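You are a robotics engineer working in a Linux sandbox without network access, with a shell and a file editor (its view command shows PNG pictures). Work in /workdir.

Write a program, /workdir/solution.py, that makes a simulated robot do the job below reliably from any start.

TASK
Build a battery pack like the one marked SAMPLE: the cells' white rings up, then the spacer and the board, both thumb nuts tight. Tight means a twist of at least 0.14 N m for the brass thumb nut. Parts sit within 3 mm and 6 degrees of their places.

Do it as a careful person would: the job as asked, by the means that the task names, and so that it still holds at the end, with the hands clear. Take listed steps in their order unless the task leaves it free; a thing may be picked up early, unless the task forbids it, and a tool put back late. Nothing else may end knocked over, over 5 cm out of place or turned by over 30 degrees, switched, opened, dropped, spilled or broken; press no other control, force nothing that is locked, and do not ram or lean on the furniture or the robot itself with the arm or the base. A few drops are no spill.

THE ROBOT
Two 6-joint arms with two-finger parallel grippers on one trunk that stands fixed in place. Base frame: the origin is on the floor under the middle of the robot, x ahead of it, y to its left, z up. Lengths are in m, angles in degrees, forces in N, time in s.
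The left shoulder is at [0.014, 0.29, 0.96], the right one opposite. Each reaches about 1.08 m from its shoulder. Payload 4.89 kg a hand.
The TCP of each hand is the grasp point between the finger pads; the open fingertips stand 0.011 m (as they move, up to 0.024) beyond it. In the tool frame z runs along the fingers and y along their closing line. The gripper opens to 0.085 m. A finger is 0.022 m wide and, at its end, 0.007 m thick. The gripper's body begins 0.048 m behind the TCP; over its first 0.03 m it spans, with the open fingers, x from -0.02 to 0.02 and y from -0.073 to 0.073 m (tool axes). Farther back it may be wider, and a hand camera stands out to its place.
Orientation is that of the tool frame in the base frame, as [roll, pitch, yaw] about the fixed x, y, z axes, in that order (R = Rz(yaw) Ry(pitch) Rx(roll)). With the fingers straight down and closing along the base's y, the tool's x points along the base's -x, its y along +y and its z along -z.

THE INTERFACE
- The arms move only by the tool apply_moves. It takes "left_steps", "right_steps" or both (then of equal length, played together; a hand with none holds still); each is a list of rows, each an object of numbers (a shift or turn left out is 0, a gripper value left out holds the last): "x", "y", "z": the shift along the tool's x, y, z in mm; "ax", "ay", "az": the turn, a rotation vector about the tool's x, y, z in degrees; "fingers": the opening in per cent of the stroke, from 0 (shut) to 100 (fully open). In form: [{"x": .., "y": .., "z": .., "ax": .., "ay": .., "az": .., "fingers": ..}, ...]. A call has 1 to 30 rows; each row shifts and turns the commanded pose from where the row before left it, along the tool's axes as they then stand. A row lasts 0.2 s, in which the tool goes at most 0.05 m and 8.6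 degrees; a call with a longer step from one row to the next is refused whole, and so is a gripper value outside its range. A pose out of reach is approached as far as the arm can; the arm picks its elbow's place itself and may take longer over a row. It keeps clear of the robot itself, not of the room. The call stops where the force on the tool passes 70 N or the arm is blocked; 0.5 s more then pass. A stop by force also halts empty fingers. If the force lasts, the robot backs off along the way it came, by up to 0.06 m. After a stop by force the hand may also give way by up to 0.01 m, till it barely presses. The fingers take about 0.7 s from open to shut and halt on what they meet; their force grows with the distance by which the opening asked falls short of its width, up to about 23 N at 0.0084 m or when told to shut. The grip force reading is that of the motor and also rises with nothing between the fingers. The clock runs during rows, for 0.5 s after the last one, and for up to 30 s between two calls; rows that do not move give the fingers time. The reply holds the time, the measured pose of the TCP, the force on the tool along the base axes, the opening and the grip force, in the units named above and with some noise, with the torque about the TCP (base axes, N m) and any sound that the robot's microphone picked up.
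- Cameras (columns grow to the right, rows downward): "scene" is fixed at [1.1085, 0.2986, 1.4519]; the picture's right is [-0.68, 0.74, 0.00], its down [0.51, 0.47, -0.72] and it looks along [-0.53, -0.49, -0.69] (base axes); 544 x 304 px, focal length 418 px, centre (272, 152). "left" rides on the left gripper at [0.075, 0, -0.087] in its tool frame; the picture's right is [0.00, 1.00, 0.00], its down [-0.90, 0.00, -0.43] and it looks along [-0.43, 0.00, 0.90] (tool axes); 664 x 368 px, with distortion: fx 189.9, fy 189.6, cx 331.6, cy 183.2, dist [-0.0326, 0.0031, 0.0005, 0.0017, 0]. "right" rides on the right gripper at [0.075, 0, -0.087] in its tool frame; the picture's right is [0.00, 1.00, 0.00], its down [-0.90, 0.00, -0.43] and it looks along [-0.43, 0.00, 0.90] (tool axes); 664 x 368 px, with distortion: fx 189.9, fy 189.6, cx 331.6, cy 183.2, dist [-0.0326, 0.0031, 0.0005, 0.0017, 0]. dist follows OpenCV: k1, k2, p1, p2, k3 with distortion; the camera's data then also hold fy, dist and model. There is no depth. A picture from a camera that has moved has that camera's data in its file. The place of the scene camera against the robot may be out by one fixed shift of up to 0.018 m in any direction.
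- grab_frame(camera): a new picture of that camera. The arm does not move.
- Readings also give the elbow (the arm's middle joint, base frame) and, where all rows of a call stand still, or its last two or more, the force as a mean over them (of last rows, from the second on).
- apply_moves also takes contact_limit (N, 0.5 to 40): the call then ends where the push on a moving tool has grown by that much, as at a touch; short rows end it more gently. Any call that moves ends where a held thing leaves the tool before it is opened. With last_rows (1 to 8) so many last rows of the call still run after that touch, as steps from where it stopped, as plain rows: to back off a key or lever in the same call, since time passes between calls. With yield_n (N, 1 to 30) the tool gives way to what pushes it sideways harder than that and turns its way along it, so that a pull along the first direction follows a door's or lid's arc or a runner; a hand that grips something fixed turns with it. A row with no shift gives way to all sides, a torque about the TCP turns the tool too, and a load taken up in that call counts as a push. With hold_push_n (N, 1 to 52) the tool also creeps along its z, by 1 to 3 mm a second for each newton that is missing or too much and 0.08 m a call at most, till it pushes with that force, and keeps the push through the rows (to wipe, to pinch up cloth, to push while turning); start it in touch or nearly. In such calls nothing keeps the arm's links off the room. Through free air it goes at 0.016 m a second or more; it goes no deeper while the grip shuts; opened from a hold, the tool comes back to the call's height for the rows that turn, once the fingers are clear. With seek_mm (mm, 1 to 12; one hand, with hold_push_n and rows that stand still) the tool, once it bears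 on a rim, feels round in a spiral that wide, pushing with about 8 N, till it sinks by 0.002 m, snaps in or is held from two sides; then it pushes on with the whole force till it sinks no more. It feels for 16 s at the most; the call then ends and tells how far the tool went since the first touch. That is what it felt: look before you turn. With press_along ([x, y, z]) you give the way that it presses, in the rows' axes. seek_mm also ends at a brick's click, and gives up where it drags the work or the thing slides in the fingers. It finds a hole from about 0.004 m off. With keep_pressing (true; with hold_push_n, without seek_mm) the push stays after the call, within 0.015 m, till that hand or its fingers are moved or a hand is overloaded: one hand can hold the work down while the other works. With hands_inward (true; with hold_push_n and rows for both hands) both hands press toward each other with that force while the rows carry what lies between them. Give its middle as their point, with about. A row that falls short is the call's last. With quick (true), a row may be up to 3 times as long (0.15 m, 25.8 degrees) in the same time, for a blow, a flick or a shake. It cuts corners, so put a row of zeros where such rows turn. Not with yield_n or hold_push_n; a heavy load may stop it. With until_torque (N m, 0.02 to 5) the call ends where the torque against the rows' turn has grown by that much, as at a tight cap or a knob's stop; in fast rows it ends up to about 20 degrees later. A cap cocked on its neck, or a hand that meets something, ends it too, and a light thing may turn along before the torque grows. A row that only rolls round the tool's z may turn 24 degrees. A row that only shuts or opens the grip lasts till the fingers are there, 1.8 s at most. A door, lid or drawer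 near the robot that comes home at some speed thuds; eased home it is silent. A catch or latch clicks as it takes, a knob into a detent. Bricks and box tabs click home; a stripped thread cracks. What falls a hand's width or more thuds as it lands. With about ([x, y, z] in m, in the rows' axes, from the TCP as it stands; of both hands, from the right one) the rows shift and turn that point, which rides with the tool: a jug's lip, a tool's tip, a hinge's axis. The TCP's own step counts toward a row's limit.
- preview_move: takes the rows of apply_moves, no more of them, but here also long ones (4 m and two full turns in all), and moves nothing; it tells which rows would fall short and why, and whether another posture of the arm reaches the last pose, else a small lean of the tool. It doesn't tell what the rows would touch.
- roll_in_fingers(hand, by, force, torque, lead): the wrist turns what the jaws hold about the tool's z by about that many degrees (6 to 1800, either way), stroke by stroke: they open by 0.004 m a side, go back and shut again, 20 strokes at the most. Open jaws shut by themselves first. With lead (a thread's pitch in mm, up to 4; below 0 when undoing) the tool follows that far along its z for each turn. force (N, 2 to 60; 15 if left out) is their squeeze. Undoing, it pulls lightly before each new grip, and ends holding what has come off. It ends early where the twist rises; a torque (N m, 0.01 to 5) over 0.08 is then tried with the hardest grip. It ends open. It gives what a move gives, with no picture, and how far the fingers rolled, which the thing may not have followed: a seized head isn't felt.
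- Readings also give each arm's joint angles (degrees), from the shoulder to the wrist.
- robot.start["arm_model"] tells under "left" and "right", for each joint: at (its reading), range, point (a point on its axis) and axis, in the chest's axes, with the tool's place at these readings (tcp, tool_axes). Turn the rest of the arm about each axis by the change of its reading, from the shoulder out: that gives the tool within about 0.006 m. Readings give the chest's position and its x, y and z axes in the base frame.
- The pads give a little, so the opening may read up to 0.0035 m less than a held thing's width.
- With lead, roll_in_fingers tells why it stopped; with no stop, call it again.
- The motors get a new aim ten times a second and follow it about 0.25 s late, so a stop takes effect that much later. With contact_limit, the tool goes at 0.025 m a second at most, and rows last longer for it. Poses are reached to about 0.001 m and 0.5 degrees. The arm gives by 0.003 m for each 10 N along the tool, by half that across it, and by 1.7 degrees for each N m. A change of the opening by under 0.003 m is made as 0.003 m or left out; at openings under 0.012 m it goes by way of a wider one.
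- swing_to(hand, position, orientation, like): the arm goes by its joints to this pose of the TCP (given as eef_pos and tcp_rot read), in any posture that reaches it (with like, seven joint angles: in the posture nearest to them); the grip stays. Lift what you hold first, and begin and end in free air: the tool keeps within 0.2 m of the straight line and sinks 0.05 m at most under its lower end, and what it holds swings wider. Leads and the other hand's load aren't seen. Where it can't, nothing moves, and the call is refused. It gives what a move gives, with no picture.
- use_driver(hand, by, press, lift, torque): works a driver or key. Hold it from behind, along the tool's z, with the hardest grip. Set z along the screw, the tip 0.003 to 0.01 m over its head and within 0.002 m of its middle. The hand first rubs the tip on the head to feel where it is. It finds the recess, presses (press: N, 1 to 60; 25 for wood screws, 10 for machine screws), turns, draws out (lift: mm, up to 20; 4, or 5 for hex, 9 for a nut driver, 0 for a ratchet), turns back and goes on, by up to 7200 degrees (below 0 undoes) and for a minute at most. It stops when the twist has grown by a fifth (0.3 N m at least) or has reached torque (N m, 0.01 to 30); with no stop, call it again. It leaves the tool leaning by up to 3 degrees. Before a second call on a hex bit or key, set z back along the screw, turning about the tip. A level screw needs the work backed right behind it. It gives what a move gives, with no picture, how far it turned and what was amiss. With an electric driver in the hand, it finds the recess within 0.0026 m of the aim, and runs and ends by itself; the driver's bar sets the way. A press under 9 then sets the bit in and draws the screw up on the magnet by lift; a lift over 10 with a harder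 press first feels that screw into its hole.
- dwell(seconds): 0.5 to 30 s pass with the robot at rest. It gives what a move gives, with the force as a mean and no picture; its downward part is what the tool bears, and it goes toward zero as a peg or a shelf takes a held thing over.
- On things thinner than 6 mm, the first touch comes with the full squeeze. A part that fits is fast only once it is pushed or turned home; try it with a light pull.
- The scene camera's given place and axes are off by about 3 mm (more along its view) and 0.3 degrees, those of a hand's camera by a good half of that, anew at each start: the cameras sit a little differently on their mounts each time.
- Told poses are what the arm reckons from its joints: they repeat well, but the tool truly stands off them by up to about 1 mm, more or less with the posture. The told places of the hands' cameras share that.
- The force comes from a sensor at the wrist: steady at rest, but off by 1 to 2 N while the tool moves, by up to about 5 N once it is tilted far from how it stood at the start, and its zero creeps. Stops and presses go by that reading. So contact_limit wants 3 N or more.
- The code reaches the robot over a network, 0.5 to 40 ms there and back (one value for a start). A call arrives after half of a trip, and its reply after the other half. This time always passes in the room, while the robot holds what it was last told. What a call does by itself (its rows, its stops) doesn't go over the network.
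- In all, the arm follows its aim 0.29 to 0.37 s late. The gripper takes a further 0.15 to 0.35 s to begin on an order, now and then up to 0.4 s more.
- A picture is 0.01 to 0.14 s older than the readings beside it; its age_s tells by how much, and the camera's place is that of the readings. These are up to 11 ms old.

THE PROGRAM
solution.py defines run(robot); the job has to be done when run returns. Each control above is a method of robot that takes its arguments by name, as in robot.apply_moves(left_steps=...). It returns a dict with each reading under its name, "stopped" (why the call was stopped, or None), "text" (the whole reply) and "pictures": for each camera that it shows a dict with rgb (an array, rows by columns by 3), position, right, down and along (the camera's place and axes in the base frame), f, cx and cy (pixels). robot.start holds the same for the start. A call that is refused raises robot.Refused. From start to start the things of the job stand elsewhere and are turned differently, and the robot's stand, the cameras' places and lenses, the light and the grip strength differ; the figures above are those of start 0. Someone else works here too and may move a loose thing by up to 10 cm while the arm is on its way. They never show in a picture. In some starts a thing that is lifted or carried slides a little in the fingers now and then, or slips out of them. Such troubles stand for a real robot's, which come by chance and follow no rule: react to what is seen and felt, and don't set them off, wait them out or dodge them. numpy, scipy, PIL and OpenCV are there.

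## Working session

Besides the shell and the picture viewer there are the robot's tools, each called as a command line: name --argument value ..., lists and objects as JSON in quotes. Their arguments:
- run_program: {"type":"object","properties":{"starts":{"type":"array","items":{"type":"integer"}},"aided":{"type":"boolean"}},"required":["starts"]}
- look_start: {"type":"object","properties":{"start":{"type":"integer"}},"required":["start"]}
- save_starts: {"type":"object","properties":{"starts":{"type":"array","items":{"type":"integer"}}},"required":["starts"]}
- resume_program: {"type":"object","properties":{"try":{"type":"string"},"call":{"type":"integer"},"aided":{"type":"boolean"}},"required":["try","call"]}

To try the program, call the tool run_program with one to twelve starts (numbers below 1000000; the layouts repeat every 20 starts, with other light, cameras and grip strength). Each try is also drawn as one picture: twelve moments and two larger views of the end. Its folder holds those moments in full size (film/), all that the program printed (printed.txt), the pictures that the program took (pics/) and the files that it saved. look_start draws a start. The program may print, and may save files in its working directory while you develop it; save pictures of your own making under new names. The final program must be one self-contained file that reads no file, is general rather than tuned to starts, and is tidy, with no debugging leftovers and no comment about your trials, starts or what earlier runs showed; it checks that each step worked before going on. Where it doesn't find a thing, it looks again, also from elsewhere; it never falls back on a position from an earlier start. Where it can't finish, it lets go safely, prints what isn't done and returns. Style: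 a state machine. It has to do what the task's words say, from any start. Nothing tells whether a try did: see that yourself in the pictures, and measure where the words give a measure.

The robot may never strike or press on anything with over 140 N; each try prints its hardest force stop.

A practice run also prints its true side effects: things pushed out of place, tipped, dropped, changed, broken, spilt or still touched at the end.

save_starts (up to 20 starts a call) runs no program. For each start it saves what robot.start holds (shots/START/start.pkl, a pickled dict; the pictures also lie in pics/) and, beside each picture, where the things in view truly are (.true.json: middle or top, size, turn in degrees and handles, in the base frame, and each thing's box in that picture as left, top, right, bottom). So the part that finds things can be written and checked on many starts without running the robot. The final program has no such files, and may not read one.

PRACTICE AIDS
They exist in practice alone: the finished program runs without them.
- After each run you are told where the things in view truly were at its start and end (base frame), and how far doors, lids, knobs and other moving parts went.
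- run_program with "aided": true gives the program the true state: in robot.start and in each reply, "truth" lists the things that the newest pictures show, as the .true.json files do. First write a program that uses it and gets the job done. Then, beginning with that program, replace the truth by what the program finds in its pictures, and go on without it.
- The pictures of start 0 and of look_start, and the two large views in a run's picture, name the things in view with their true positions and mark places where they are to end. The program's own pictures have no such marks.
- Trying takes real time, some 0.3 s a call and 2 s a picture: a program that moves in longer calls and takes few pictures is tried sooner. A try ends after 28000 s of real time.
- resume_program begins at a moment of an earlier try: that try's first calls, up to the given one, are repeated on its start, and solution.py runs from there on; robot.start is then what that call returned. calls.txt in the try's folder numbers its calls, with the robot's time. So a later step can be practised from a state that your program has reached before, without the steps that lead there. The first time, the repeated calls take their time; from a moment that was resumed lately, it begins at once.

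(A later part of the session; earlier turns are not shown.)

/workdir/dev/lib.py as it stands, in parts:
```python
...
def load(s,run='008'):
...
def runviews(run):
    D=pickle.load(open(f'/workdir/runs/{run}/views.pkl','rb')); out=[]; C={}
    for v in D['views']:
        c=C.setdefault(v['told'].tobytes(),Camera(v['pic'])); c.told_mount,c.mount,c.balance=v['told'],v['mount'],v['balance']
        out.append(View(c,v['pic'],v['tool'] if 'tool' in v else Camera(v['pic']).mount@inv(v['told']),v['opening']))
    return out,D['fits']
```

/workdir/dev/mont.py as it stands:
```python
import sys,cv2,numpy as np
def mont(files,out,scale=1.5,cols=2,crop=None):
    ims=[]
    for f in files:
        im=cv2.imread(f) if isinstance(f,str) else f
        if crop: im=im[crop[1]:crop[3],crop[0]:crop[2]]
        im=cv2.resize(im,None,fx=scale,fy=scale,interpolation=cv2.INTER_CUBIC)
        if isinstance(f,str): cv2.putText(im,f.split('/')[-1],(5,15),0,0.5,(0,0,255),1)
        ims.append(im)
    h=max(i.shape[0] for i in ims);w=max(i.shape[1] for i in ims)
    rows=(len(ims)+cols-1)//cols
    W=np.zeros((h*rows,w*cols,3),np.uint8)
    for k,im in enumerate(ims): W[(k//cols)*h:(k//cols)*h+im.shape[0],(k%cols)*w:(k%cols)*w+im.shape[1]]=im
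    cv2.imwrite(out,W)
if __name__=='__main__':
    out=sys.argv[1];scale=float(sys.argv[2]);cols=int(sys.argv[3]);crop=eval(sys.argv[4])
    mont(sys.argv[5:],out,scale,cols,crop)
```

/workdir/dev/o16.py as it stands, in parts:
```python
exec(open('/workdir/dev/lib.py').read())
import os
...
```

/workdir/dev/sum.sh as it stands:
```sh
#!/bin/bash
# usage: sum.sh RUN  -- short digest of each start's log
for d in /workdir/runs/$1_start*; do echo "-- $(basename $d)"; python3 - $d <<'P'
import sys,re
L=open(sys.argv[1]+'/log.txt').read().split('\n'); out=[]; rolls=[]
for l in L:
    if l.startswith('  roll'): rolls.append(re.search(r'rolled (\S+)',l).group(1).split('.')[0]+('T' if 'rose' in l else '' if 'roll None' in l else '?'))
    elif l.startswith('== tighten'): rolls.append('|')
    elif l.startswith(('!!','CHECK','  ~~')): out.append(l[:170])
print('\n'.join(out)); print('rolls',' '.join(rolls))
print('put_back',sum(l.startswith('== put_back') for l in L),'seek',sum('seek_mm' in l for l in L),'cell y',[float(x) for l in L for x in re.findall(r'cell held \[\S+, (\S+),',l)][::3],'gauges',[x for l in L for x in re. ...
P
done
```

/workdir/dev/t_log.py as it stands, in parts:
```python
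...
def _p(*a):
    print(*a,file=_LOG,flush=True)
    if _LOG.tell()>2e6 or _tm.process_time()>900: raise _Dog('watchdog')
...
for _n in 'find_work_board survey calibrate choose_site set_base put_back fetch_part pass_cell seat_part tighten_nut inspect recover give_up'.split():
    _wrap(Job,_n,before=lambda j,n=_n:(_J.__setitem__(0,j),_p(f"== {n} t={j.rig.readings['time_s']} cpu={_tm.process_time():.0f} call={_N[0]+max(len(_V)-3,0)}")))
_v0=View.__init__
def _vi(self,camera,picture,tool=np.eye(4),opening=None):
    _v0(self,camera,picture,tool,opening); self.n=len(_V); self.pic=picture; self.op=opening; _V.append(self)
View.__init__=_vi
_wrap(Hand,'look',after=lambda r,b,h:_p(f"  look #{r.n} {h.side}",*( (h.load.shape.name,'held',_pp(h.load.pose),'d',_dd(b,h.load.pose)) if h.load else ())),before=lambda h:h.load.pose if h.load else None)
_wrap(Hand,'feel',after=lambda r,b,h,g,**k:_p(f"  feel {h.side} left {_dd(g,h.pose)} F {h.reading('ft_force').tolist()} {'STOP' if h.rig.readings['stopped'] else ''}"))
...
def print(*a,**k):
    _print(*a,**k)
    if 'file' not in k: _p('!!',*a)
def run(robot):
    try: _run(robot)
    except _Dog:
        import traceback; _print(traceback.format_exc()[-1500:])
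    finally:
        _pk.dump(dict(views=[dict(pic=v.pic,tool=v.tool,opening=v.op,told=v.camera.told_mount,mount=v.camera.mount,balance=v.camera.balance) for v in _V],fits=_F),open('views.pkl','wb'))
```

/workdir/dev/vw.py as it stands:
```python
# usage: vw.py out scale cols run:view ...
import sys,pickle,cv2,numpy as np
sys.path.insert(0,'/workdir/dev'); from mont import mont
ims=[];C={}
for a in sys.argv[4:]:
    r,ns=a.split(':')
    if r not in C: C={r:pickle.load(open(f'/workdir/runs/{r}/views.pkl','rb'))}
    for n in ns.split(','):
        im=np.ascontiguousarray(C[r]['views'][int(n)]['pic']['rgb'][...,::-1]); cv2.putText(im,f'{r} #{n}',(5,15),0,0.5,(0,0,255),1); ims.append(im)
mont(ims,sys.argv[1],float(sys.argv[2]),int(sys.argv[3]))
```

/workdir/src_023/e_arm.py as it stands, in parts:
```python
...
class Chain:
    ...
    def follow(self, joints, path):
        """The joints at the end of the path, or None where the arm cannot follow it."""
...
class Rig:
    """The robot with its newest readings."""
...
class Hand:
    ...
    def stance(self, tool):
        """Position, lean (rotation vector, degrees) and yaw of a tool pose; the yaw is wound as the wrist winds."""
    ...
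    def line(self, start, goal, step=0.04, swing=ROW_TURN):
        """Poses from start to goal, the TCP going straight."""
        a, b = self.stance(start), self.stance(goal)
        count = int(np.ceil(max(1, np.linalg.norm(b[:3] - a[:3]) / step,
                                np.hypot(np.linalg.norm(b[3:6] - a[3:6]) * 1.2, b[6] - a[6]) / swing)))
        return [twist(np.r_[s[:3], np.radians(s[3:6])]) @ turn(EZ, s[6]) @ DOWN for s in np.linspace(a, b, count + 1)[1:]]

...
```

run_program --starts '[215,216,218,219,210,213,209,200,201,202,204,205]' --aided true

```text
start 215: the program ran to its end; ended at 41 s after 28 calls; force stops 0; side effects: none; picture: runs/024_start215/film.png
truly, at the start (base frame, m): pack base middle [0.671, -0.084, 0.79], turned 73.0 degrees; pack cell middle [0.678, 0.173, 0.761], turned 89.0 degrees; pack cell middle [0.678, 0.123, 0.761], turned 89.0 degrees; pack cell middle [0.677, 0.073, 0.761], turned 89.0 degrees; pack cell middle [0.677, 0.023, 0.761], turned 89.0 degrees; cell spacer middle [0.644, -0.278, 0.769], turned -91.0 degrees; protection board middle [0.709, -0.279, 0.762], turned -91.0 degrees; brass thumb nut middle [0.657, 0.25, 0.746], turned 40.0 degrees; brass thumb nut middle [0.558, -0.303, 0.746], turned 31.0 degrees; sample battery pack middle [0.788, 0.11, 0.79], turned -91.0 degrees; pack work board middle [0.711, -0.089, 0.749], turned -91.0 degrees; blue work t-shirt middle [0.951, -0.577, 0.784], its own corners (two of the hem, then the upper outer ends) [[0.942, -0.483, 0.743], [0.97, -0.588, 0.742], [0.821, -0.496, 0.752], [1.01, -0.508, 0.741]], the middle of its top edge [0.918, -0.687, 0.745], 12% lying open
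truly, at the end (base frame, m): pack base middle [0.671, -0.084, 0.79], turned 73.0 degrees; pack cell middle [0.678, 0.173, 0.761], turned 89.0 degrees; pack cell middle [0.678, 0.123, 0.761], turned 89.0 degrees; pack cell middle [0.677, 0.073, 0.761], turned 89.0 degrees; pack cell middle [0.677, 0.023, 0.761], turned 89.0 degrees; cell spacer middle [0.644, -0.278, 0.769], turned -91.0 degrees; protection board middle [0.709, -0.279, 0.762], turned -91.0 degrees; brass thumb nut middle [0.657, 0.25, 0.746], turned 40.0 degrees; brass thumb nut middle [0.558, -0.303, 0.746], turned 31.0 degrees; sample battery pack middle [0.788, 0.11, 0.79], turned -91.0 degrees; pack work board middle [0.711, -0.089, 0.749], turned -91.0 degrees; blue work t-shirt middle [0.951, -0.577, 0.784], its own corners (two of the hem, then the upper outer ends) [[0.942, -0.483, 0.743], [0.97, -0.588, 0.742], [0.821, -0.496, 0.752], [1.01, -0.508, 0.741]], the middle of its top edge [0.918, -0.687, 0.745], 12% lying open
Setback in calibrate: the left hand has no free way
Setback in survey: the left hand has no free way
Setback in survey: the left hand has no free way
Setback in survey: the left hand has no free way
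Setback in survey: the left hand has no free way
Setback in survey: the left hand has no free way
Setback in survey: the left hand has no free way
Setback in survey: the left hand has no free way
Setback in survey: the left hand has no free way
Setback in survey: the left hand has no free way
Not done. Still to be put in: cell, cell, cell, cell, spacer, board, nut, nut. Nuts not tight: 2.

start 216: the program ran to its end; ended at 712 s after 477 calls; force stops 0; side effects: none; picture: runs/024_start216/film.png
truly, at the start (base frame, m): pack base middle [0.682, -0.033, 0.789], turned -12.0 degrees; pack cell middle [0.568, 0.243, 0.761], turned 90.0 degrees; pack cell middle [0.568, 0.193, 0.761], turned 90.0 degrees; pack cell middle [0.568, 0.143, 0.761], turned 90.0 degrees; pack cell middle [0.568, 0.093, 0.761], turned 90.0 degrees; cell spacer middle [0.712, -0.172, 0.759], turned 159.0 degrees; protection board middle [0.603, -0.208, 0.762], turned -90.0 degrees; brass thumb nut middle [0.498, -0.006, 0.754], turned 178.0 degrees; brass thumb nut middle [0.466, -0.165, 0.746], turned 8.0 degrees; sample battery pack middle [0.678, 0.182, 0.79], turned -90.0 degrees; pack work board middle [0.603, -0.018, 0.749], turned -90.0 degrees; blue work t-shirt middle [0.851, -0.527, 0.784], its own corners (two of the hem, then the upper outer ends) [[0.842, -0.433, 0.743], [0.87, -0.538, 0.742], [0.721, -0.446, 0.752], [0.91, -0.458, 0.741]], the middle of its top edge [0.818, -0.637, 0.745], 12% lying open
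truly, at the end (base frame, m): pack base middle [0.63, -0.027, 0.79], turned -91.0 degrees; pack cell middle [0.629, -0.062, 0.786], turned -82.0 degrees; pack cell middle [0.63, -0.039, 0.786], turned -104.0 degrees; pack cell middle [0.63, -0.015, 0.786], turned -98.0 degrees; pack cell middle [0.63, 0.009, 0.786], turned -84.0 degrees; cell spacer middle [0.63, -0.026, 0.807], turned 89.0 degrees; protection board middle [0.63, -0.026, 0.823], turned -91.0 degrees; brass thumb nut middle [0.63, 0.035, 0.831], turned -152.0 degrees; brass thumb nut middle [0.629, -0.089, 0.831], turned -4.0 degrees; sample battery pack middle [0.678, 0.182, 0.79], turned -90.0 degrees; blue work t-shirt middle [0.851, -0.527, 0.784], its own corners (two of the hem, then the upper outer ends) [[0.842, -0.433, 0.743], [0.87, -0.538, 0.742], [0.721, -0.446, 0.752], [0.91, -0.458, 0.741]], the middle of its top edge [0.818, -0.637, 0.745], 12% lying open
The pack is built and both nuts are tight.

start 218: the program ran to its end; ended at 808 s after 527 calls; force stops 0; side effects: none; picture: runs/024_start218/film.png
truly, at the start (base frame, m): pack base middle [0.426, -0.033, 0.787], turned -94.0 degrees; pack cell middle [0.518, 0.243, 0.761], turned 90.0 degrees; pack cell middle [0.518, 0.193, 0.761], turned 90.0 degrees; pack cell middle [0.518, 0.143, 0.761], turned 90.0 degrees; pack cell middle [0.518, 0.093, 0.761], turned 90.0 degrees; cell spacer middle [0.488, -0.208, 0.769], turned -90.0 degrees; protection board middle [0.553, -0.208, 0.762], turned -90.0 degrees; brass thumb nut middle [0.435, 0.161, 0.754], turned -89.0 degrees; brass thumb nut middle [0.417, -0.211, 0.746], turned 6.0 degrees; sample battery pack middle [0.628, 0.182, 0.79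], turned -90.0 degrees; blue work t-shirt middle [0.801, -0.526, 0.784], its own corners (two of the hem, then the upper outer ends) [[0.793, -0.433, 0.743], [0.82, -0.537, 0.742], [0.672, -0.446, 0.752], [0.86, -0.457, 0.741]], the middle of its top edge [0.769, -0.637, 0.745], 12% lying open; pack work board middle [0.553, -0.018, 0.749], turned -90.0 degrees
truly, at the end (base frame, m): pack base middle [0.578, -0.03, 0.79], turned -90.0 degrees; pack cell middle [0.578, -0.066, 0.786], turned -82.0 degrees; pack cell middle [0.578, -0.042, 0.786], turned -99.0 degrees; pack cell middle [0.578, -0.018, 0.786], turned -98.0 degrees; pack cell middle [0.578, 0.006, 0.786], turned -83.0 degrees; cell spacer middle [0.578, -0.03, 0.807], turned -91.0 degrees; protection board middle [0.578, -0.03, 0.823], turned -90.0 degrees; brass thumb nut middle [0.578, 0.032, 0.831], turned -58.0 degrees; brass thumb nut middle [0.578, -0.092, 0.831], turned -12.0 degrees; sample battery pack middle [0.628, 0.182, 0.79], turned -90.0 degrees; blue work t-shirt middle [0.801, -0.526, 0.784], its own corners (two of the hem, then the upper outer ends) [[0.793, -0.433, 0.743], [0.82, -0.537, 0.742], [0.672, -0.446, 0.752], [0.86, -0.457, 0.741]], the middle of its top edge [0.769, -0.637, 0.745], 12% lying open; pack work board middle [0.553, -0.018, 0.749], turned -90.0 degrees
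The pack is built and both nuts are tight.

start 219: the simulator could not run this start; take another

start 210: the program ran to its end; ended at 795 s after 516 calls; force stops 0; side effects: none; picture: runs/024_start210/film.png
truly, at the start (base frame, m): pack base middle [0.732, 0.068, 0.789], turned -5.0 degrees; pack cell middle [0.618, 0.343, 0.761], turned 90.0 degrees; pack cell middle [0.618, 0.293, 0.761], turned 90.0 degrees; pack cell middle [0.618, 0.243, 0.761], turned 90.0 degrees; pack cell middle [0.618, 0.193, 0.761], turned 90.0 degrees; cell spacer middle [0.756, -0.109, 0.759], turned -23.0 degrees; protection board middle [0.653, -0.108, 0.762], turned -90.0 degrees; brass thumb nut middle [0.567, 0.149, 0.754], turned -72.0 degrees; brass thumb nut middle [0.524, -0.058, 0.748], turned 92.0 degrees; sample battery pack middle [0.728, 0.282, 0.79], turned -90.0 degrees; pack work board middle [0.653, 0.082, 0.749], turned -90.0 degrees
truly, at the end (base frame, m): pack base middle [0.679, 0.068, 0.79], turned -91.0 degrees; pack cell middle [0.679, 0.032, 0.786], turned -84.0 degrees; pack cell middle [0.679, 0.056, 0.786], turned -99.0 degrees; pack cell middle [0.68, 0.08, 0.786], turned -99.0 degrees; pack cell middle [0.68, 0.104, 0.786], turned -83.0 degrees; cell spacer middle [0.679, 0.068, 0.807], turned -91.0 degrees; protection board middle [0.68, 0.068, 0.823], turned -91.0 degrees; brass thumb nut middle [0.681, 0.13, 0.831], turned -59.0 degrees; brass thumb nut middle [0.678, 0.006, 0.831], turned 75.0 degrees; sample battery pack middle [0.728, 0.282, 0.79], turned -90.0 degrees; blue work t-shirt middle [0.901, -0.427, 0.784], its own corners (two of the hem, then the upper outer ends) [[0.892, -0.333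, 0.743], [0.92, -0.438, 0.742], [0.771, -0.346, 0.752], [0.96, -0.358, 0.741]], the middle of its top edge [0.868, -0.537, 0.745], 12% lying open; pack work board middle [0.653, 0.082, 0.749], turned -90.0 degrees
The pack is built and both nuts are tight.

start 213: the simulator could not run this start; take another

start 209: the program ran to its end; ended at 808 s after 515 calls; force stops 0; side effects: none; picture: runs/024_start209/film.png
truly, at the start (base frame, m): pack base middle [0.716, -0.064, 0.79], turned -110.0 degrees; pack cell middle [0.675, 0.191, 0.761], turned 88.0 degrees; pack cell middle [0.674, 0.141, 0.761], turned 88.0 degrees; pack cell middle [0.673, 0.091, 0.761], turned 88.0 degrees; pack cell middle [0.671, 0.041, 0.761], turned 88.0 degrees; cell spacer middle [0.632, -0.259, 0.769], turned -92.0 degrees; protection board middle [0.697, -0.261, 0.762], turned -92.0 degrees; brass thumb nut middle [0.576, 0.06, 0.75], turned -94.0 degrees; brass thumb nut middle [0.588, -0.321, 0.754], turned 121.0 degrees; sample battery pack middle [0.784, 0.126, 0.79], turned -92.0 degrees; pack work board middle [0.703, -0.071, 0.749], turned -92.0 degrees; blue work t-shirt middle [0.951, -0.576, 0.784], its own corners (two of the hem, then the upper outer ends) [[0.943, -0.483, 0.743], [0.97, -0.587, 0.742], [0.822, -0.496, 0.752], [1.01, -0.507, 0.741]], the middle of its top edge [0.919, -0.686, 0.745], 12% lying open
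truly, at the end (base frame, m): pack base middle [0.716, -0.063, 0.79], turned -111.0 degrees; pack cell middle [0.703, -0.096, 0.786], turned -103.0 degrees; pack cell middle [0.712, -0.074, 0.786], turned -118.0 degrees; pack cell middle [0.721, -0.052, 0.786], turned -119.0 degrees; pack cell middle [0.729, -0.029, 0.786], turned -102.0 degrees; cell spacer middle [0.716, -0.062, 0.807], turned -110.0 degrees; protection board middle [0.716, -0.062, 0.823], turned -111.0 degrees; brass thumb nut middle [0.738, -0.005, 0.831], turned 138.0 degrees; brass thumb nut middle [0.694, -0.121, 0.831], turned 72.0 degrees; sample battery pack middle [0.784, 0.126, 0.79], turned -92.0 degrees; blue work t-shirt middle [0.951, -0.576, 0.784], its own corners (two of the hem, then the upper outer ends) [[0.943, -0.483, 0.743], [0.97, -0.587, 0.742], [0.822, -0.496, 0.752], [1.01, -0.507, 0.741]], the middle of its top edge [0.919, -0.686, 0.745], 12% lying open; pack work board middle [0.703, -0.071, 0.749], turned -92.0 degrees
Setback in fetch_part: the right hand has missed the nut
The pack is built and both nuts are tight.

start 200: the program ran to its end; ended at 694 s after 472 calls; force stops 0; side effects: none; picture: runs/024_start200/film.png
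truly, at the start (base frame, m): pack base middle [0.861, -0.157, 0.788], turned -21.0 degrees; pack cell middle [0.709, 0.138, 0.761], turned 88.0 degrees; pack cell middle [0.707, 0.088, 0.761], turned 88.0 degrees; pack cell middle [0.706, 0.038, 0.761], turned 88.0 degrees; pack cell middle [0.704, -0.012, 0.761], turned 88.0 degrees; cell spacer middle [0.652, -0.358, 0.769], turned 73.0 degrees; protection board middle [0.728, -0.314, 0.762], turned -92.0 degrees; brass thumb nut middle [0.701, -0.063, 0.754], turned 43.0 degrees; brass thumb nut middle [0.654, -0.168, 0.754], turned -63.0 degrees; sample battery pack middle [0.817, 0.073, 0.79], turned -92.0 degrees; pack work board middle [0.735, -0.125, 0.749], turned -92.0 degrees
truly, at the end (base frame, m): pack base middle [0.747, -0.119, 0.79], turned -107.0 degrees; pack cell middle [0.736, -0.154, 0.786], turned -98.0 degrees; pack cell middle [0.743, -0.131, 0.786], turned -116.0 degrees; pack cell middle [0.75, -0.108, 0.786], turned -115.0 degrees; pack cell middle [0.757, -0.085, 0.786], turned -98.0 degrees; cell spacer middle [0.747, -0.12, 0.807], turned 73.0 degrees; protection board middle [0.747, -0.12, 0.823], turned -107.0 degrees; brass thumb nut middle [0.765, -0.06, 0.831], turned 42.0 degrees; brass thumb nut middle [0.728, -0.178, 0.831], turned -95.0 degrees; sample battery pack middle [0.817, 0.073, 0.79], turned -92.0 degrees; blue work t-shirt middle [1.001, -0.626, 0.784], its own corners (two of the hem, then the upper outer ends) [[0.993, -0.533, 0.743], [1.02, -0.637, 0.742], [0.872, -0.546, 0.752], [1.06, -0.557, 0.741]], the middle of its top edge [0.969, -0.736, 0.745], 12% lying open; pack work board middle [0.735, -0.125, 0.749], turned -92.0 degrees
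The pack is built and both nuts are tight.

start 201: the program ran to its end; ended at 701 s after 467 calls; force stops 0; side effects: none; picture: runs/024_start201/film.png
truly, at the start (base frame, m): pack base middle [0.802, -0.023, 0.787], turned -126.0 degrees; pack cell middle [0.619, 0.249, 0.761], turned 91.0 degrees; pack cell middle [0.62, 0.199, 0.761], turned 91.0 degrees; pack cell middle [0.621, 0.149, 0.761], turned 91.0 degrees; pack cell middle [0.622, 0.099, 0.761], turned 91.0 degrees; cell spacer middle [0.721, -0.254, 0.759], turned -95.0 degrees; protection board middle [0.664, -0.201, 0.762], turned -89.0 degrees; brass thumb nut middle [0.623, 0.032, 0.754], turned 138.0 degrees; brass thumb nut middle [0.512, 0.178, 0.746], turned 116.0 degrees; sample battery pack middle [0.73, 0.19, 0.79], turned -89.0 degrees; pack work board middle [0.66, -0.011, 0.749], turned -89.0 degrees
truly, at the end (base frame, m): pack base middle [0.688, -0.024, 0.79], turned -89.0 degrees; pack cell middle [0.689, -0.06, 0.786], turned -80.0 degrees; pack cell middle [0.688, -0.036, 0.786], turned -97.0 degrees; pack cell middle [0.688, -0.013, 0.786], turned -100.0 degrees; pack cell middle [0.687, 0.011, 0.786], turned -78.0 degrees; cell spacer middle [0.688, -0.024, 0.807], turned -89.0 degrees; protection board middle [0.688, -0.024, 0.823], turned -89.0 degrees; brass thumb nut middle [0.689, -0.086, 0.831], turned 124.0 degrees; brass thumb nut middle [0.687, 0.038, 0.831], turned 134.0 degrees; sample battery pack middle [0.731, 0.19, 0.79], turned -89.0 degrees; blue work t-shirt middle [0.901, -0.527, 0.784], its own corners (two of the hem, then the upper outer ends) [[0.892, -0.433, 0.743], [0.92, -0.538, 0.742], [0.771, -0.446, 0.752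], [0.96, -0.458, 0.741]], the middle of its top edge [0.868, -0.637, 0.745], 12% lying open; pack work board middle [0.66, -0.011, 0.749], turned -89.0 degrees
The pack is built and both nuts are tight.

start 202: the program ran to its end; ended at 858 s after 542 calls; force stops 0; side effects: none; picture: runs/024_start202/film.png
truly, at the start (base frame, m): pack base middle [0.783, -0.09, 0.79], turned 79.0 degrees; pack cell middle [0.668, 0.184, 0.761], turned 93.0 degrees; pack cell middle [0.671, 0.134, 0.761], turned 93.0 degrees; pack cell middle [0.673, 0.084, 0.761], turned 93.0 degrees; pack cell middle [0.675, 0.034, 0.761], turned 93.0 degrees; cell spacer middle [0.66, -0.268, 0.769], turned -87.0 degrees; protection board middle [0.725, -0.265, 0.762], turned -87.0 degrees; brass thumb nut middle [0.606, -0.008, 0.754], turned 124.0 degrees; brass thumb nut middle [0.616, -0.334, 0.754], turned 129.0 degrees; sample battery pack middle [0.781, 0.128, 0.79], turned -87.0 degrees; blue work t-shirt middle [0.951, -0.577, 0.784], its own corners (two of the hem, then the upper outer ends) [[0.942, -0.483, 0.743], [0.97, -0.588, 0.742], [0.821, -0.496, 0.752], [1.01, -0.508, 0.741]], the middle of its top edge [0.918, -0.687, 0.745], 12% lying open; pack work board middle [0.716, -0.076, 0.749], turned -87.0 degrees
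truly, at the end (base frame, m): pack base middle [0.741, -0.085, 0.79], turned 91.0 degrees; pack cell middle [0.742, -0.121, 0.786], turned -80.0 degrees; pack cell middle [0.742, -0.097, 0.786], turned -102.0 degrees; pack cell middle [0.741, -0.073, 0.786], turned -98.0 degrees; pack cell middle [0.741, -0.049, 0.786], turned -82.0 degrees; cell spacer middle [0.742, -0.085, 0.807], turned -89.0 degrees; protection board middle [0.741, -0.084, 0.823], turned -88.0 degrees; brass thumb nut middle [0.74, -0.023, 0.831], turned 165.0 degrees; brass thumb nut middle [0.743, -0.147, 0.831], turned 143.0 degrees; sample battery pack middle [0.781, 0.128, 0.79], turned -87.0 degrees; blue work t-shirt middle [0.951, -0.577, 0.784], its own corners (two of the hem, then the upper outer ends) [[0.942, -0.483, 0.743], [0.97, -0.588, 0.742], [0.821, -0.496, 0.752], [1.01, -0.508, 0.741]], the middle of its top edge [0.918, -0.687, 0.745], 12% lying open
Setback in fetch_part: the right hand has missed the nut
The pack is built and both nuts are tight.

start 204: the simulator could not run this start; take another

start 205: the program ran to its end; ended at 686 s after 461 calls; force stops 0; side effects: none; picture: runs/024_start205/film.png
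truly, at the start (base frame, m): pack base middle [0.592, -0.009, 0.79], turned 12.0 degrees; pack cell middle [0.568, 0.243, 0.761], turned 90.0 degrees; pack cell middle [0.568, 0.193, 0.761], turned 90.0 degrees; pack cell middle [0.568, 0.143, 0.761], turned 90.0 degrees; pack cell middle [0.568, 0.093, 0.761], turned 90.0 degrees; cell spacer middle [0.689, -0.237, 0.759], turned 128.0 degrees; protection board middle [0.603, -0.208, 0.762], turned -90.0 degrees; brass thumb nut middle [0.567, 0.325, 0.746], turned 113.0 degrees; brass thumb nut middle [0.458, -0.094, 0.746], turned -46.0 degrees; sample battery pack middle [0.678, 0.182, 0.79], turned -90.0 degrees; pack work board middle [0.603, -0.018, 0.749], turned -90.0 degrees
truly, at the end (base frame, m): pack base middle [0.63, -0.032, 0.79], turned 90.0 degrees; pack cell middle [0.63, -0.067, 0.786], turned -82.0 degrees; pack cell middle [0.63, -0.043, 0.786], turned -98.0 degrees; pack cell middle [0.63, -0.02, 0.786], turned -98.0 degrees; pack cell middle [0.63, 0.005, 0.786], turned -81.0 degrees; cell spacer middle [0.63, -0.032, 0.807], turned 89.0 degrees; protection board middle [0.63, -0.032, 0.823], turned -90.0 degrees; brass thumb nut middle [0.63, 0.03, 0.831], turned 128.0 degrees; brass thumb nut middle [0.63, -0.094, 0.831], turned -62.0 degrees; sample battery pack middle [0.678, 0.182, 0.79], turned -90.0 degrees; blue work t-shirt middle [0.851, -0.527, 0.784], its own corners (two of the hem, then the upper outer ends) [[0.842, -0.433, 0.743], [0.87, -0.538, 0.742], [0.721, -0.446, 0.752], [0.91, -0.458, 0.741]], the middle of its top edge [0.818, -0.637, 0.745], 12% lying open; pack work board middle [0.603, -0.018, 0.749], turned -90.0 degrees
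The pack is built and both nuts are tight.
```

```bash
cd /workdir; cut -c1-260 runs/024_start215/log.txt | head -50; dev/sum.sh 024
```

```text
== find_work_board t=0.0 cpu=0 call=0
== survey t=0.0 cpu=2 call=0
  look #3 left
  look #4 right
  search sample views [3, 4] [([792, 114, 744], 0.97)]
  search base views [3, 4] [([674, -81, 745], 1.0)]
  search spacer views [3, 4] [([650, -284, 745], 0.95)]
  search board views [3, 4] [([712, -275, 753], 0.99)]
  search cell views [3, 4] [([681, 175, 763], 1.0), ([680, 27, 764], 1.0), ([680, 126, 757], 0.95), ([680, 76, 757], 0.93), ([666, 105, 758], 0.53)]
  search nut views [3, 4] [([660, 255, 742], 1.0), ([561, -299, 742], 1.0), ([604, -284, 754], 0.65), ([601, -308, 754], 0.65), ([601, -354, 755], 0.65), ([604, -333, 754], 0.6)]
== calibrate t=11.7 cpu=14 call=8
  look #5 left
  look #6 left
!! Setback in calibrate: the left hand has no free way
== recover t=32.2 cpu=14 call=15
== survey t=33.1 cpu=14 call=16
!! Setback in survey: the left hand has no free way
== recover t=33.1 cpu=14 call=16
== survey t=34.0 cpu=14 call=17
!! Setback in survey: the left hand has no free way
== recover t=34.0 cpu=14 call=17
== survey t=35.0 cpu=14 call=18
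!! Setback in survey: the left hand has no free way
== recover t=35.0 cpu=14 call=18
== survey t=35.9 cpu=14 call=19
!! Setback in survey: the left hand has no free way
== recover t=35.9 cpu=14 call=19
== survey t=36.8 cpu=14 call=20
!! Setback in survey: the left hand has no free way
== recover t=36.8 cpu=14 call=20
== survey t=37.7 cpu=14 call=21
!! Setback in survey: the left hand has no free way
== recover t=37.7 cpu=14 call=21
== survey t=38.7 cpu=14 call=22
!! Setback in survey: the left hand has no free way
== recover t=38.7 cpu=14 call=22
== survey t=39.6 cpu=14 call=23
!! Setback in survey: the left hand has no free way
== recover t=39.6 cpu=14 call=23
== survey t=40.5 cpu=14 call=24
!! Setback in survey: the left hand has no free way
== give_up t=40.5 cpu=14 call=24
!! Not done. Still to be put in: cell, cell, cell, cell, spacer, board, nut, nut. Nuts not tight: 2.
-- 024_start200
!! The pack is built and both nuts are tight.
rolls | |
put_back 0 seek 0 cell y [0.2, -0.1, -0.1, 0.2, 0.4, -0.1] gauges ['0.4', '0.7', '0.6', '0.8', '0.5', '0.7', '3.7', '3.5', '4.1', '3.9', '4.7', '4.5', '0.4, 4.2, 4.3']
-- 024_start201
!! The pack is built and both nuts are tight.
rolls | |
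put_back 0 seek 0 cell y [0.5, 0.1, -0.1, 0.2, 0.3, -0.2] gauges ['0.5', '0.5', '0.5', '0.4', '0.4', '0.8', '4.4', '3.4', '4.4', '4.3', '3.3', '3.5', '0.7, 4.2, 3.1']
-- 024_start202
!! Setback in fetch_part: the right hand has missed the nut
!! The pack is built and both nuts are tight.
rolls | |
put_back 2 seek 1 cell y [0.1, -0.2, -0.0, 0.1, -0.1, -0.2] gauges ['0.6', '0.5', '0.0', '0.3', '0.7', '1.1', '4.7', '4.2', '4.1', '4.2', '4.0', '4.4', '0.6, 4.0, 4.2']
-- 024_start204

rolls 
put_back 0 seek 0 cell y [-0.1, -0.4, -0.1, -0.2, -0.2, -0.3] gauges ['0.1', '-0.3', '-0.0', '0.7', '0.7', '0.9']
-- 024_start205
!! The pack is built and both nuts are tight.
rolls | |
put_back 0 seek 0 cell y [0.2, -0.5, -0.5, 0.1, 0.2, -0.5] gauges ['0.5', '0.4', '0.2', '0.1', '0.5', '0.7', '4.3', '3.9', '4.2', '3.9', '4.1', '4.4', '1.0, 4.1, 4.5']
-- 024_start209
!! Setback in fetch_part: the right hand has missed the nut
!! The pack is built and both nuts are tight.
rolls | |
put_back 2 seek 0 cell y [0.1, -0.1, -0.1, 0.2, 0.0, -0.2] gauges ['0.6', '0.8', '-0.2', '0.0', '0.4', '0.6', '4.4', '4.2', '4.2', '3.9', '4.6', '4.5', '0.3, 4.6, 4.3']
-- 024_start210
!! The pack is built and both nuts are tight.
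rolls | |
put_back 2 seek 0 cell y [0.3, 0.2, 0.2, 0.1, 0.3, 0.0] gauges ['0.6', '0.7', '0.6', '0.9', '0.1', '0.3', '4.1', '4.1', '4.2', '4.5', '4.3', '4.4', '0.7, 4.2, 4.0']
-- 024_start213
!! Setback in seat_part: the spacer does not go home
rolls 
put_back 1 seek 3 cell y [-0.1, -0.4, -0.2, -0.1, -0.2, -0.3] gauges ['0.8', '0.2', '0.3', '0.4']
-- 024_start215
!! Setback in calibrate: the left hand has no free way
!! Setback in survey: the left hand has no free way
!! Setback in survey: the left hand has no free way
!! Setback in survey: the left hand has no free way
!! Setback in survey: the left hand has no free way
!! Setback in survey: the left hand has no free way
!! Setback in survey: the left hand has no free way
!! Setback in survey: the left hand has no free way
!! Setback in survey: the left hand has no free way
!! Setback in survey: the left hand has no free way
!! Not done. Still to be put in: cell, cell, cell, cell, spacer, board, nut, nut. Nuts not tight: 2.
rolls 
put_back 0 seek 0 cell y [] gauges []
-- 024_start216
!! The pack is built and both nuts are tight.
rolls | |
put_back 1 seek 0 cell y [0.2, 0.0, 0.0, 0.1, 0.0, -0.2] gauges ['0.9', '0.4', '0.2', '0.4', '0.5', '0.9', '4.4', '4.1', '4.4', '4.3', '4.2', '4.2', '1.0, 4.4, 4.6']
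-- 024_start218
!! The pack is built and both nuts are tight.
rolls | |
put_back 2 seek 0 cell y [0.3, 0.1, 0.2, 0.3, 0.3, 0.0] gauges ['1.1', '0.6', '0.3', '0.7', '0.5', '1.2', '3.9', '4.1', '3.9', '4.1', '3.2', '3.4', '0.7, 4.4, 4.0']
-- 024_start219

rolls 
put_back 1 seek 0 cell y [-0.1, -0.2, -0.1, -0.1, -0.2, -0.4] gauges ['0.5', '-0.1', '-0.1', '0.1', '-0.2', '1.0']
```

View /workdir/runs/024_start215/film.png

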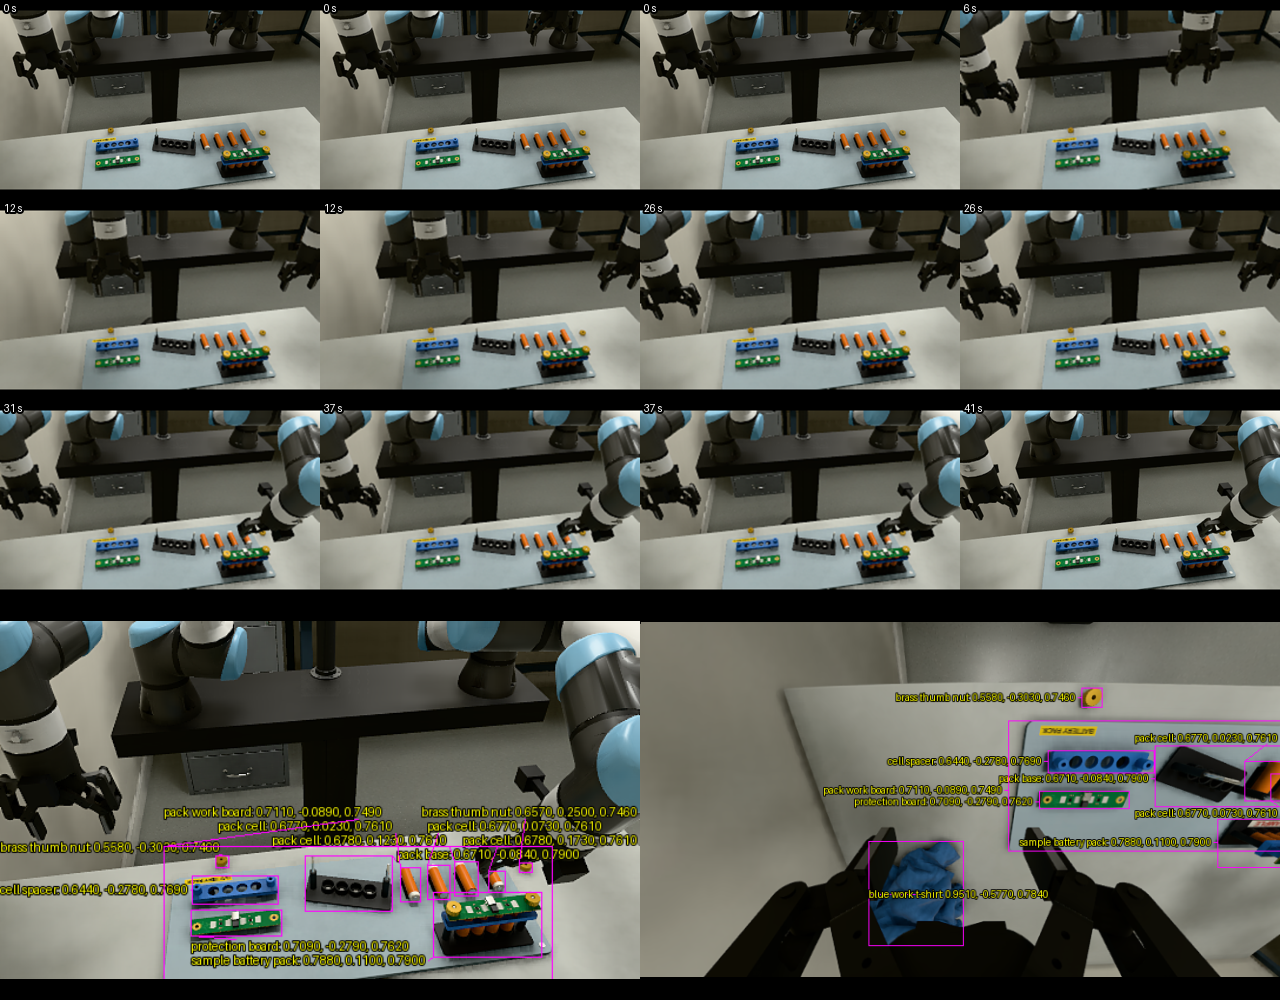

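```bash
cd /workdir; for s in 204 213 219; do echo "-- $s"; ls runs/024_start$s; tail -8 runs/024_start$s/log.txt | cut -c1-200; tail -2 runs/024_start$s/calls.txt; done; free -m; cat runs/024_start215/calls.txt | head -30
```

```text
-- 204
log.txt
pics
printed.txt
solution.py
  look #68 right nut held [-0.4, -0.1, 21.4] rpy [180.0, 0.7, 180.0] d [0.2, -0.1, -0.3, -0.0, -0.7, -0.0]
== seat_part t=566.7 cpu=34 call=366
    inhand share 0.98/64
  look #69 right nut held [0.4, 0.1, 20.6] rpy [-180.0, -0.3, 180.0] d [-0.8, 0.2, 0.8, 0.0, 1.0, -0.0]
  base True [737.1, 19.3, 747.3] rpy [-0.0, 0.0, 90.0] d [0.3, -0.1, -0.2, 0.0, 0.0, -0.0] share 0.99/95
    inhand share 0.94/61
  look #70 right nut held [-0.1, -0.0, 21.2] rpy [-180.0, -1.0, 180.0] d [0.4, -0.1, -0.6, -0.0, 0.7, -0.0]
  base True [735.9, 18.7, 748.7] rpy [0.0, 0.0, 89.9] d [-0.5, 1.2, 1.4, 0.0, 0.0, -0.1] share 1.00/186
-- 213
log.txt
pics
printed.txt
solution.py
== recover t=533.8 cpu=30 call=320
== survey t=535.5 cpu=30 call=322
  look #62 left
    inhand share 0.96/182
  look #63 right spacer held [-0.4, -0.1, 24.6] rpy [-179.8, -0.2, 180.0] d [0.2, 0.2, 0.2, 0.2, 0.3, 0.1]
  search sample views [62, 63] [([652, 270, 748], 0.97)]
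  base True [648.5, 48.1, 747.3] rpy [-0.0, 0.0, 90.2] d [-5.8, 4.1, 3.1, -0.0, 0.0, -1.2] share 0.99/290
  search board views [62, 63] [([589, -122, 758], 0.99)]
-- 219
log.txt
pics
printed.txt
solution.py
  look #70 right
  look #71 right
  look #72 right
  search nut views [70, 71, 72] [([576, 65, 751], 1.0)]
  examine nut [574.0, 67.1, 753.7] rpy [0.0, 0.0, 0.0] moved [0.4, 0.6, -0.0] best [(0.96, 8), (0.96, 8), (0.96, 6), (0.95, 10)]
  feel right left [0.1, 0.4, -0.5, 0.0, -0.0, -0.2] F [-0.2, 0.3, 1.2] 
  feel right left [0.1, 0.3, -0.3, 0.0, 0.0, 0.3] F [-0.2, 0.3, 1.0] 
  take right nut w=0.0216 held [-0.1, 0.0, 22.2] rpy [180.0, 0.0, 180.0] tool [573.8, 67.4, 775.9] rpy [-180.0, 0.0, -165.3]
               total        used        free      shared  buff/cache   available
Mem:            3984         368        3239          13         606        3616
Swap:              0           0           0
1 0.1 s grab_frame
2 0.1 s grab_frame
3 0.1 s grab_frame
4 3.0 s apply_moves
5 4.8 s apply_moves
6 5.9 s apply_moves
7 5.9 s grab_frame
8 8.2 s apply_moves
9 10.6 s apply_moves
10 11.7 s apply_moves
11 11.7 s grab_frame
12 25.6 s apply_moves
13 27.8 s apply_moves
14 28.9 s apply_moves
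15 28.9 s grab_frame
16 31.1 s apply_moves
17 32.2 s apply_moves
18 32.2 s grab_frame
19 33.1 s apply_moves
20 34.0 s apply_moves
21 35.0 s apply_moves
22 35.9 s apply_moves
23 36.8 s apply_moves
24 37.7 s apply_moves
25 38.7 s apply_moves
26 39.6 s apply_moves
27 40.5 s apply_moves
28 41.4 s apply_movestail: cannot open 'runs/024_start204/calls.txt' for reading: No such file or directory
tail: cannot open 'runs/024_start213/calls.txt' for reading: No such file or directory
tail: cannot open 'runs/024_start219/calls.txt' for reading: No such file or directory
```

save_starts --starts '[215,21,22,23,44,65,106,107,308,1009,5010,20011,123452,999993]'

```text
shots/215: start.pkl, pics/000_scene.true.json, pics/000_right.true.json, pics/000_left.true.json
shots/21: start.pkl, pics/000_scene.true.json, pics/000_right.true.json, pics/000_left.true.json
shots/22: start.pkl, pics/000_scene.true.json, pics/000_right.true.json, pics/000_left.true.json
shots/23: start.pkl, pics/000_scene.true.json, pics/000_right.true.json, pics/000_left.true.json
shots/44: start.pkl, pics/000_scene.true.json, pics/000_right.true.json, pics/000_left.true.json
shots/65: start.pkl, pics/000_scene.true.json, pics/000_right.true.json, pics/000_left.true.json
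shots/106: start.pkl, pics/000_scene.true.json, pics/000_right.true.json, pics/000_left.true.json
shots/107: start.pkl, pics/000_scene.true.json, pics/000_right.true.json, pics/000_left.true.json
shots/308: start.pkl, pics/000_scene.true.json, pics/000_right.true.json, pics/000_left.true.json
shots/1009: start.pkl, pics/000_scene.true.json, pics/000_right.true.json, pics/000_left.true.json
shots/5010: start.pkl, pics/000_scene.true.json, pics/000_right.true.json, pics/000_left.true.json
shots/20011: start.pkl, pics/000_scene.true.json, pics/000_right.true.json, pics/000_left.true.json
shots/123452: start.pkl, pics/000_scene.true.json, pics/000_right.true.json, pics/000_left.true.json
shots/999993: start.pkl, pics/000_scene.true.json, pics/000_right.true.json, pics/000_left.true.json
```

```bash
cd /workdir; ls -la --time-style=full-iso runs/024_start{204,213,219,205,202}/log.txt; cat runs/024_start204/printed.txt; python3 - <<'P'
import json,glob,collections
for s in [0,1,2,3,215, 21, 22, 23, 44, 65, 106, 107, 308, 1009, 5010, 20011, 123452, 999993]:
    N={}
    for f in glob.glob(f'/workdir/shots/{s}/pics/*.true.json'):
        d=json.load(open(f)); d=d if isinstance(d,list) else d.get('things',d)
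        for t in d: N[t['name']]=t.get('centre') or t.get('middle')
    print(s,{k:v for k,v in N.items() if k not in('pack base','pack cell','cell spacer','protection board','brass thumb nut','sample battery pack')})
P
python3 - <<'P'
import sys; sys.path.insert(0,'/workdir/dev')
from mont import mont
import cv2
ims=[]
for s in [215, 21, 22, 23, 44, 65, 106, 107, 308, 1009, 5010, 20011]:
    im=cv2.imread(f'/workdir/shots/{s}/pics/000_right.png'); cv2.putText(im,str(s),(5,20),0,0.7,(0,0,255),2); ims.append(im)
mont(ims,'/workdir/v/a1.png',0.7,3)
P
```

```text
-rw-r--r-- 1 agent agent 21058 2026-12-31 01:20:29.861845078 +0000 runs/024_start202/log.txt
-rw-r--r-- 1 agent agent 14446 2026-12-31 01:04:22.177886418 +0000 runs/024_start204/log.txt
-rw-r--r-- 1 agent agent 17936 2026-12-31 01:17:52.213851813 +0000 runs/024_start205/log.txt
-rw-r--r-- 1 agent agent 13597 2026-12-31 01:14:15.397861075 +0000 runs/024_start213/log.txt
-rw-r--r-- 1 agent agent 14594 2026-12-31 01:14:11.545861240 +0000 runs/024_start219/log.txt
0 {'pack work board': [0.735, -0.125, 0.749]}
1 {'pack work board': [0.66, -0.011, 0.749]}
2 {'pack work board': [0.716, -0.076, 0.749]}
3 {'pack work board': [0.753, -0.018, 0.749]}
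215 {'pack work board': [0.711, -0.089, 0.749], 'blue work t-shirt': [0.951, -0.577, 0.784]}
21 {'pack work board': [0.66, -0.011, 0.749]}
22 {'pack work board': [0.716, -0.076, 0.749]}
23 {'pack work board': [0.753, -0.018, 0.749]}
44 {'blue work t-shirt': [0.901, -0.477, 0.784], 'pack work board': [0.653, 0.032, 0.749]}
65 {'pack work board': [0.603, -0.018, 0.749]}
106 {'pack work board': [0.581, -0.081, 0.749], 'blue work t-shirt': [0.851, -0.576, 0.784]}
107 {'pack work board': [0.653, -0.118, 0.749]}
308 {'pack work board': [0.621, 0.032, 0.749]}
1009 {'pack work board': [0.703, -0.071, 0.749]}
5010 {'pack work board': [0.653, 0.082, 0.749]}
20011 {'pack work board': [0.673, 0.033, 0.749]}
123452 {'pack work board': [0.603, -0.018, 0.749]}
999993 {'pack work board': [0.583, 0.068, 0.749], 'blue work t-shirt': [0.851, -0.427, 0.784]}
```

View /workdir/v/a1.png

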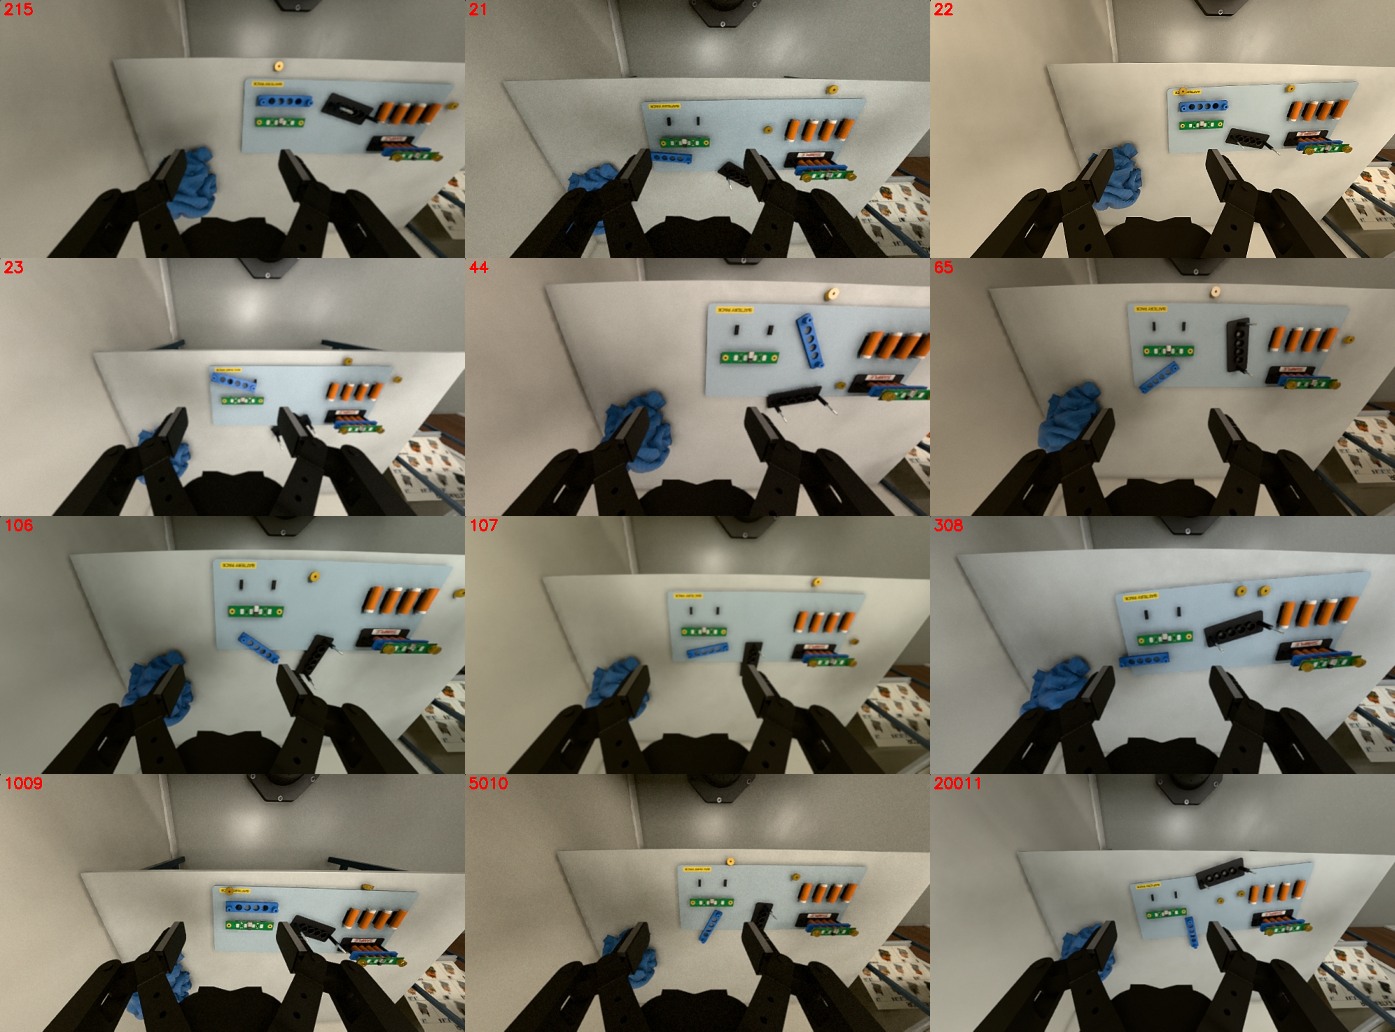

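```bash
cd /workdir; python3 - <<'P'
s=open('dev/t_log.py').read()
s=s.replace("self.n=len(_V); self.pic=picture; self.op=opening; _V.append(self)","self.n=len(_V); _V.append((dict(picture,rgb=cv2.imencode('.png',picture['rgb'])[1]),tool,opening,camera))")
s=s.replace("[dict(pic=v.pic,tool=v.tool,opening=v.op,told=v.camera.told_mount,mount=v.camera.mount,balance=v.camera.balance) for v in _V]","[dict(pic=p,tool=t,opening=o,told=c.told_mount,mount=c.mount,balance=c.balance) for p,t,o,c in _V]")
s=s.replace("""cpu={_tm.process_time():.0f} call""","""cpu={_tm.process_time():.0f} mem={_rs.getrusage(0).ru_maxrss>>10} call""")
s=s.replace("""_p(f"  look #{r.n} {h.side}",""","""_p(f"  look #{r.n} {h.side}",np.degrees(h.joints).round().astype(int).tolist(),""")
open('dev/t_log.py','w').write(s)
s=open('dev/lib.py').read()
s=s.replace("""    for v in D['views']:
""","""    for v in D['views']:
        if v['pic']['rgb'].ndim<3: v['pic']['rgb']=cv2.imdecode(v['pic']['rgb'],1)
""")
open('dev/lib.py','w').write(s)
s=open('dev/vw.py').read()
s=s.replace("im=np.ascontiguousarray(C[r]['views'][int(n)]['pic']['rgb'][...,::-1]);","im=C[r]['views'][int(n)]['pic']['rgb']; im=np.ascontiguousarray((im if im.ndim==3 else cv2.imdecode(im,1))[...,::-1]);")
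open('dev/vw.py','w').write(s)
P
cat > dev/o20.py <<'P'
import glob,pickle,sys
exec(''.join(open(f).read() for f in sorted(glob.glob('/workdir/src/[a-g]_*.py'))))
d=pickle.load(open('/workdir/shots/215/start.pkl','rb'))
class R: start=d
rig=Rig(R()); h=rig.left
D=pickle.load(open('/workdir/runs/024_start215/views.pkl','rb'))
print(np.degrees(h.chain.limits))
j=h.joints; at=h.pose
h.chain.limits[2,0]=0
for n in (3,5,6):
    g=D['views'][n]['tool']; j=h.chain.follow(j,h.line(at,g,0.15,30)); at=g; print(n,np.round(g[:3,3],3),h.stance(g).round(2),None if j is None else np.degrees(j).round(1))
P
python3 dev/o20.py
```

```text
[[-170.  170.]
 [ -95.  112.]
 [  14.  164.]
 [ -66.  273.]
 [-170.  170.]
 [-175.  175.]]
3 [0.672 0.07  1.014] [  0.67   0.07   1.01  -0.12 -10.1    0.    -0.7 ] [ 19.9  24.9  81.5 116.   93.3  18.9]
5 [0.75  0.112 0.922] [  0.75   0.11   0.92  -0.16 -11.9    0.     0.18] [ 14.8  35.1  80.3 127.1  92.8  14.6]
6 [0.792 0.123 0.917] [ 0.79  0.12  0.92  0.21 23.9  -0.   -0.04] [11.  66.6 16.1 59.2 85.7 10.1]
```

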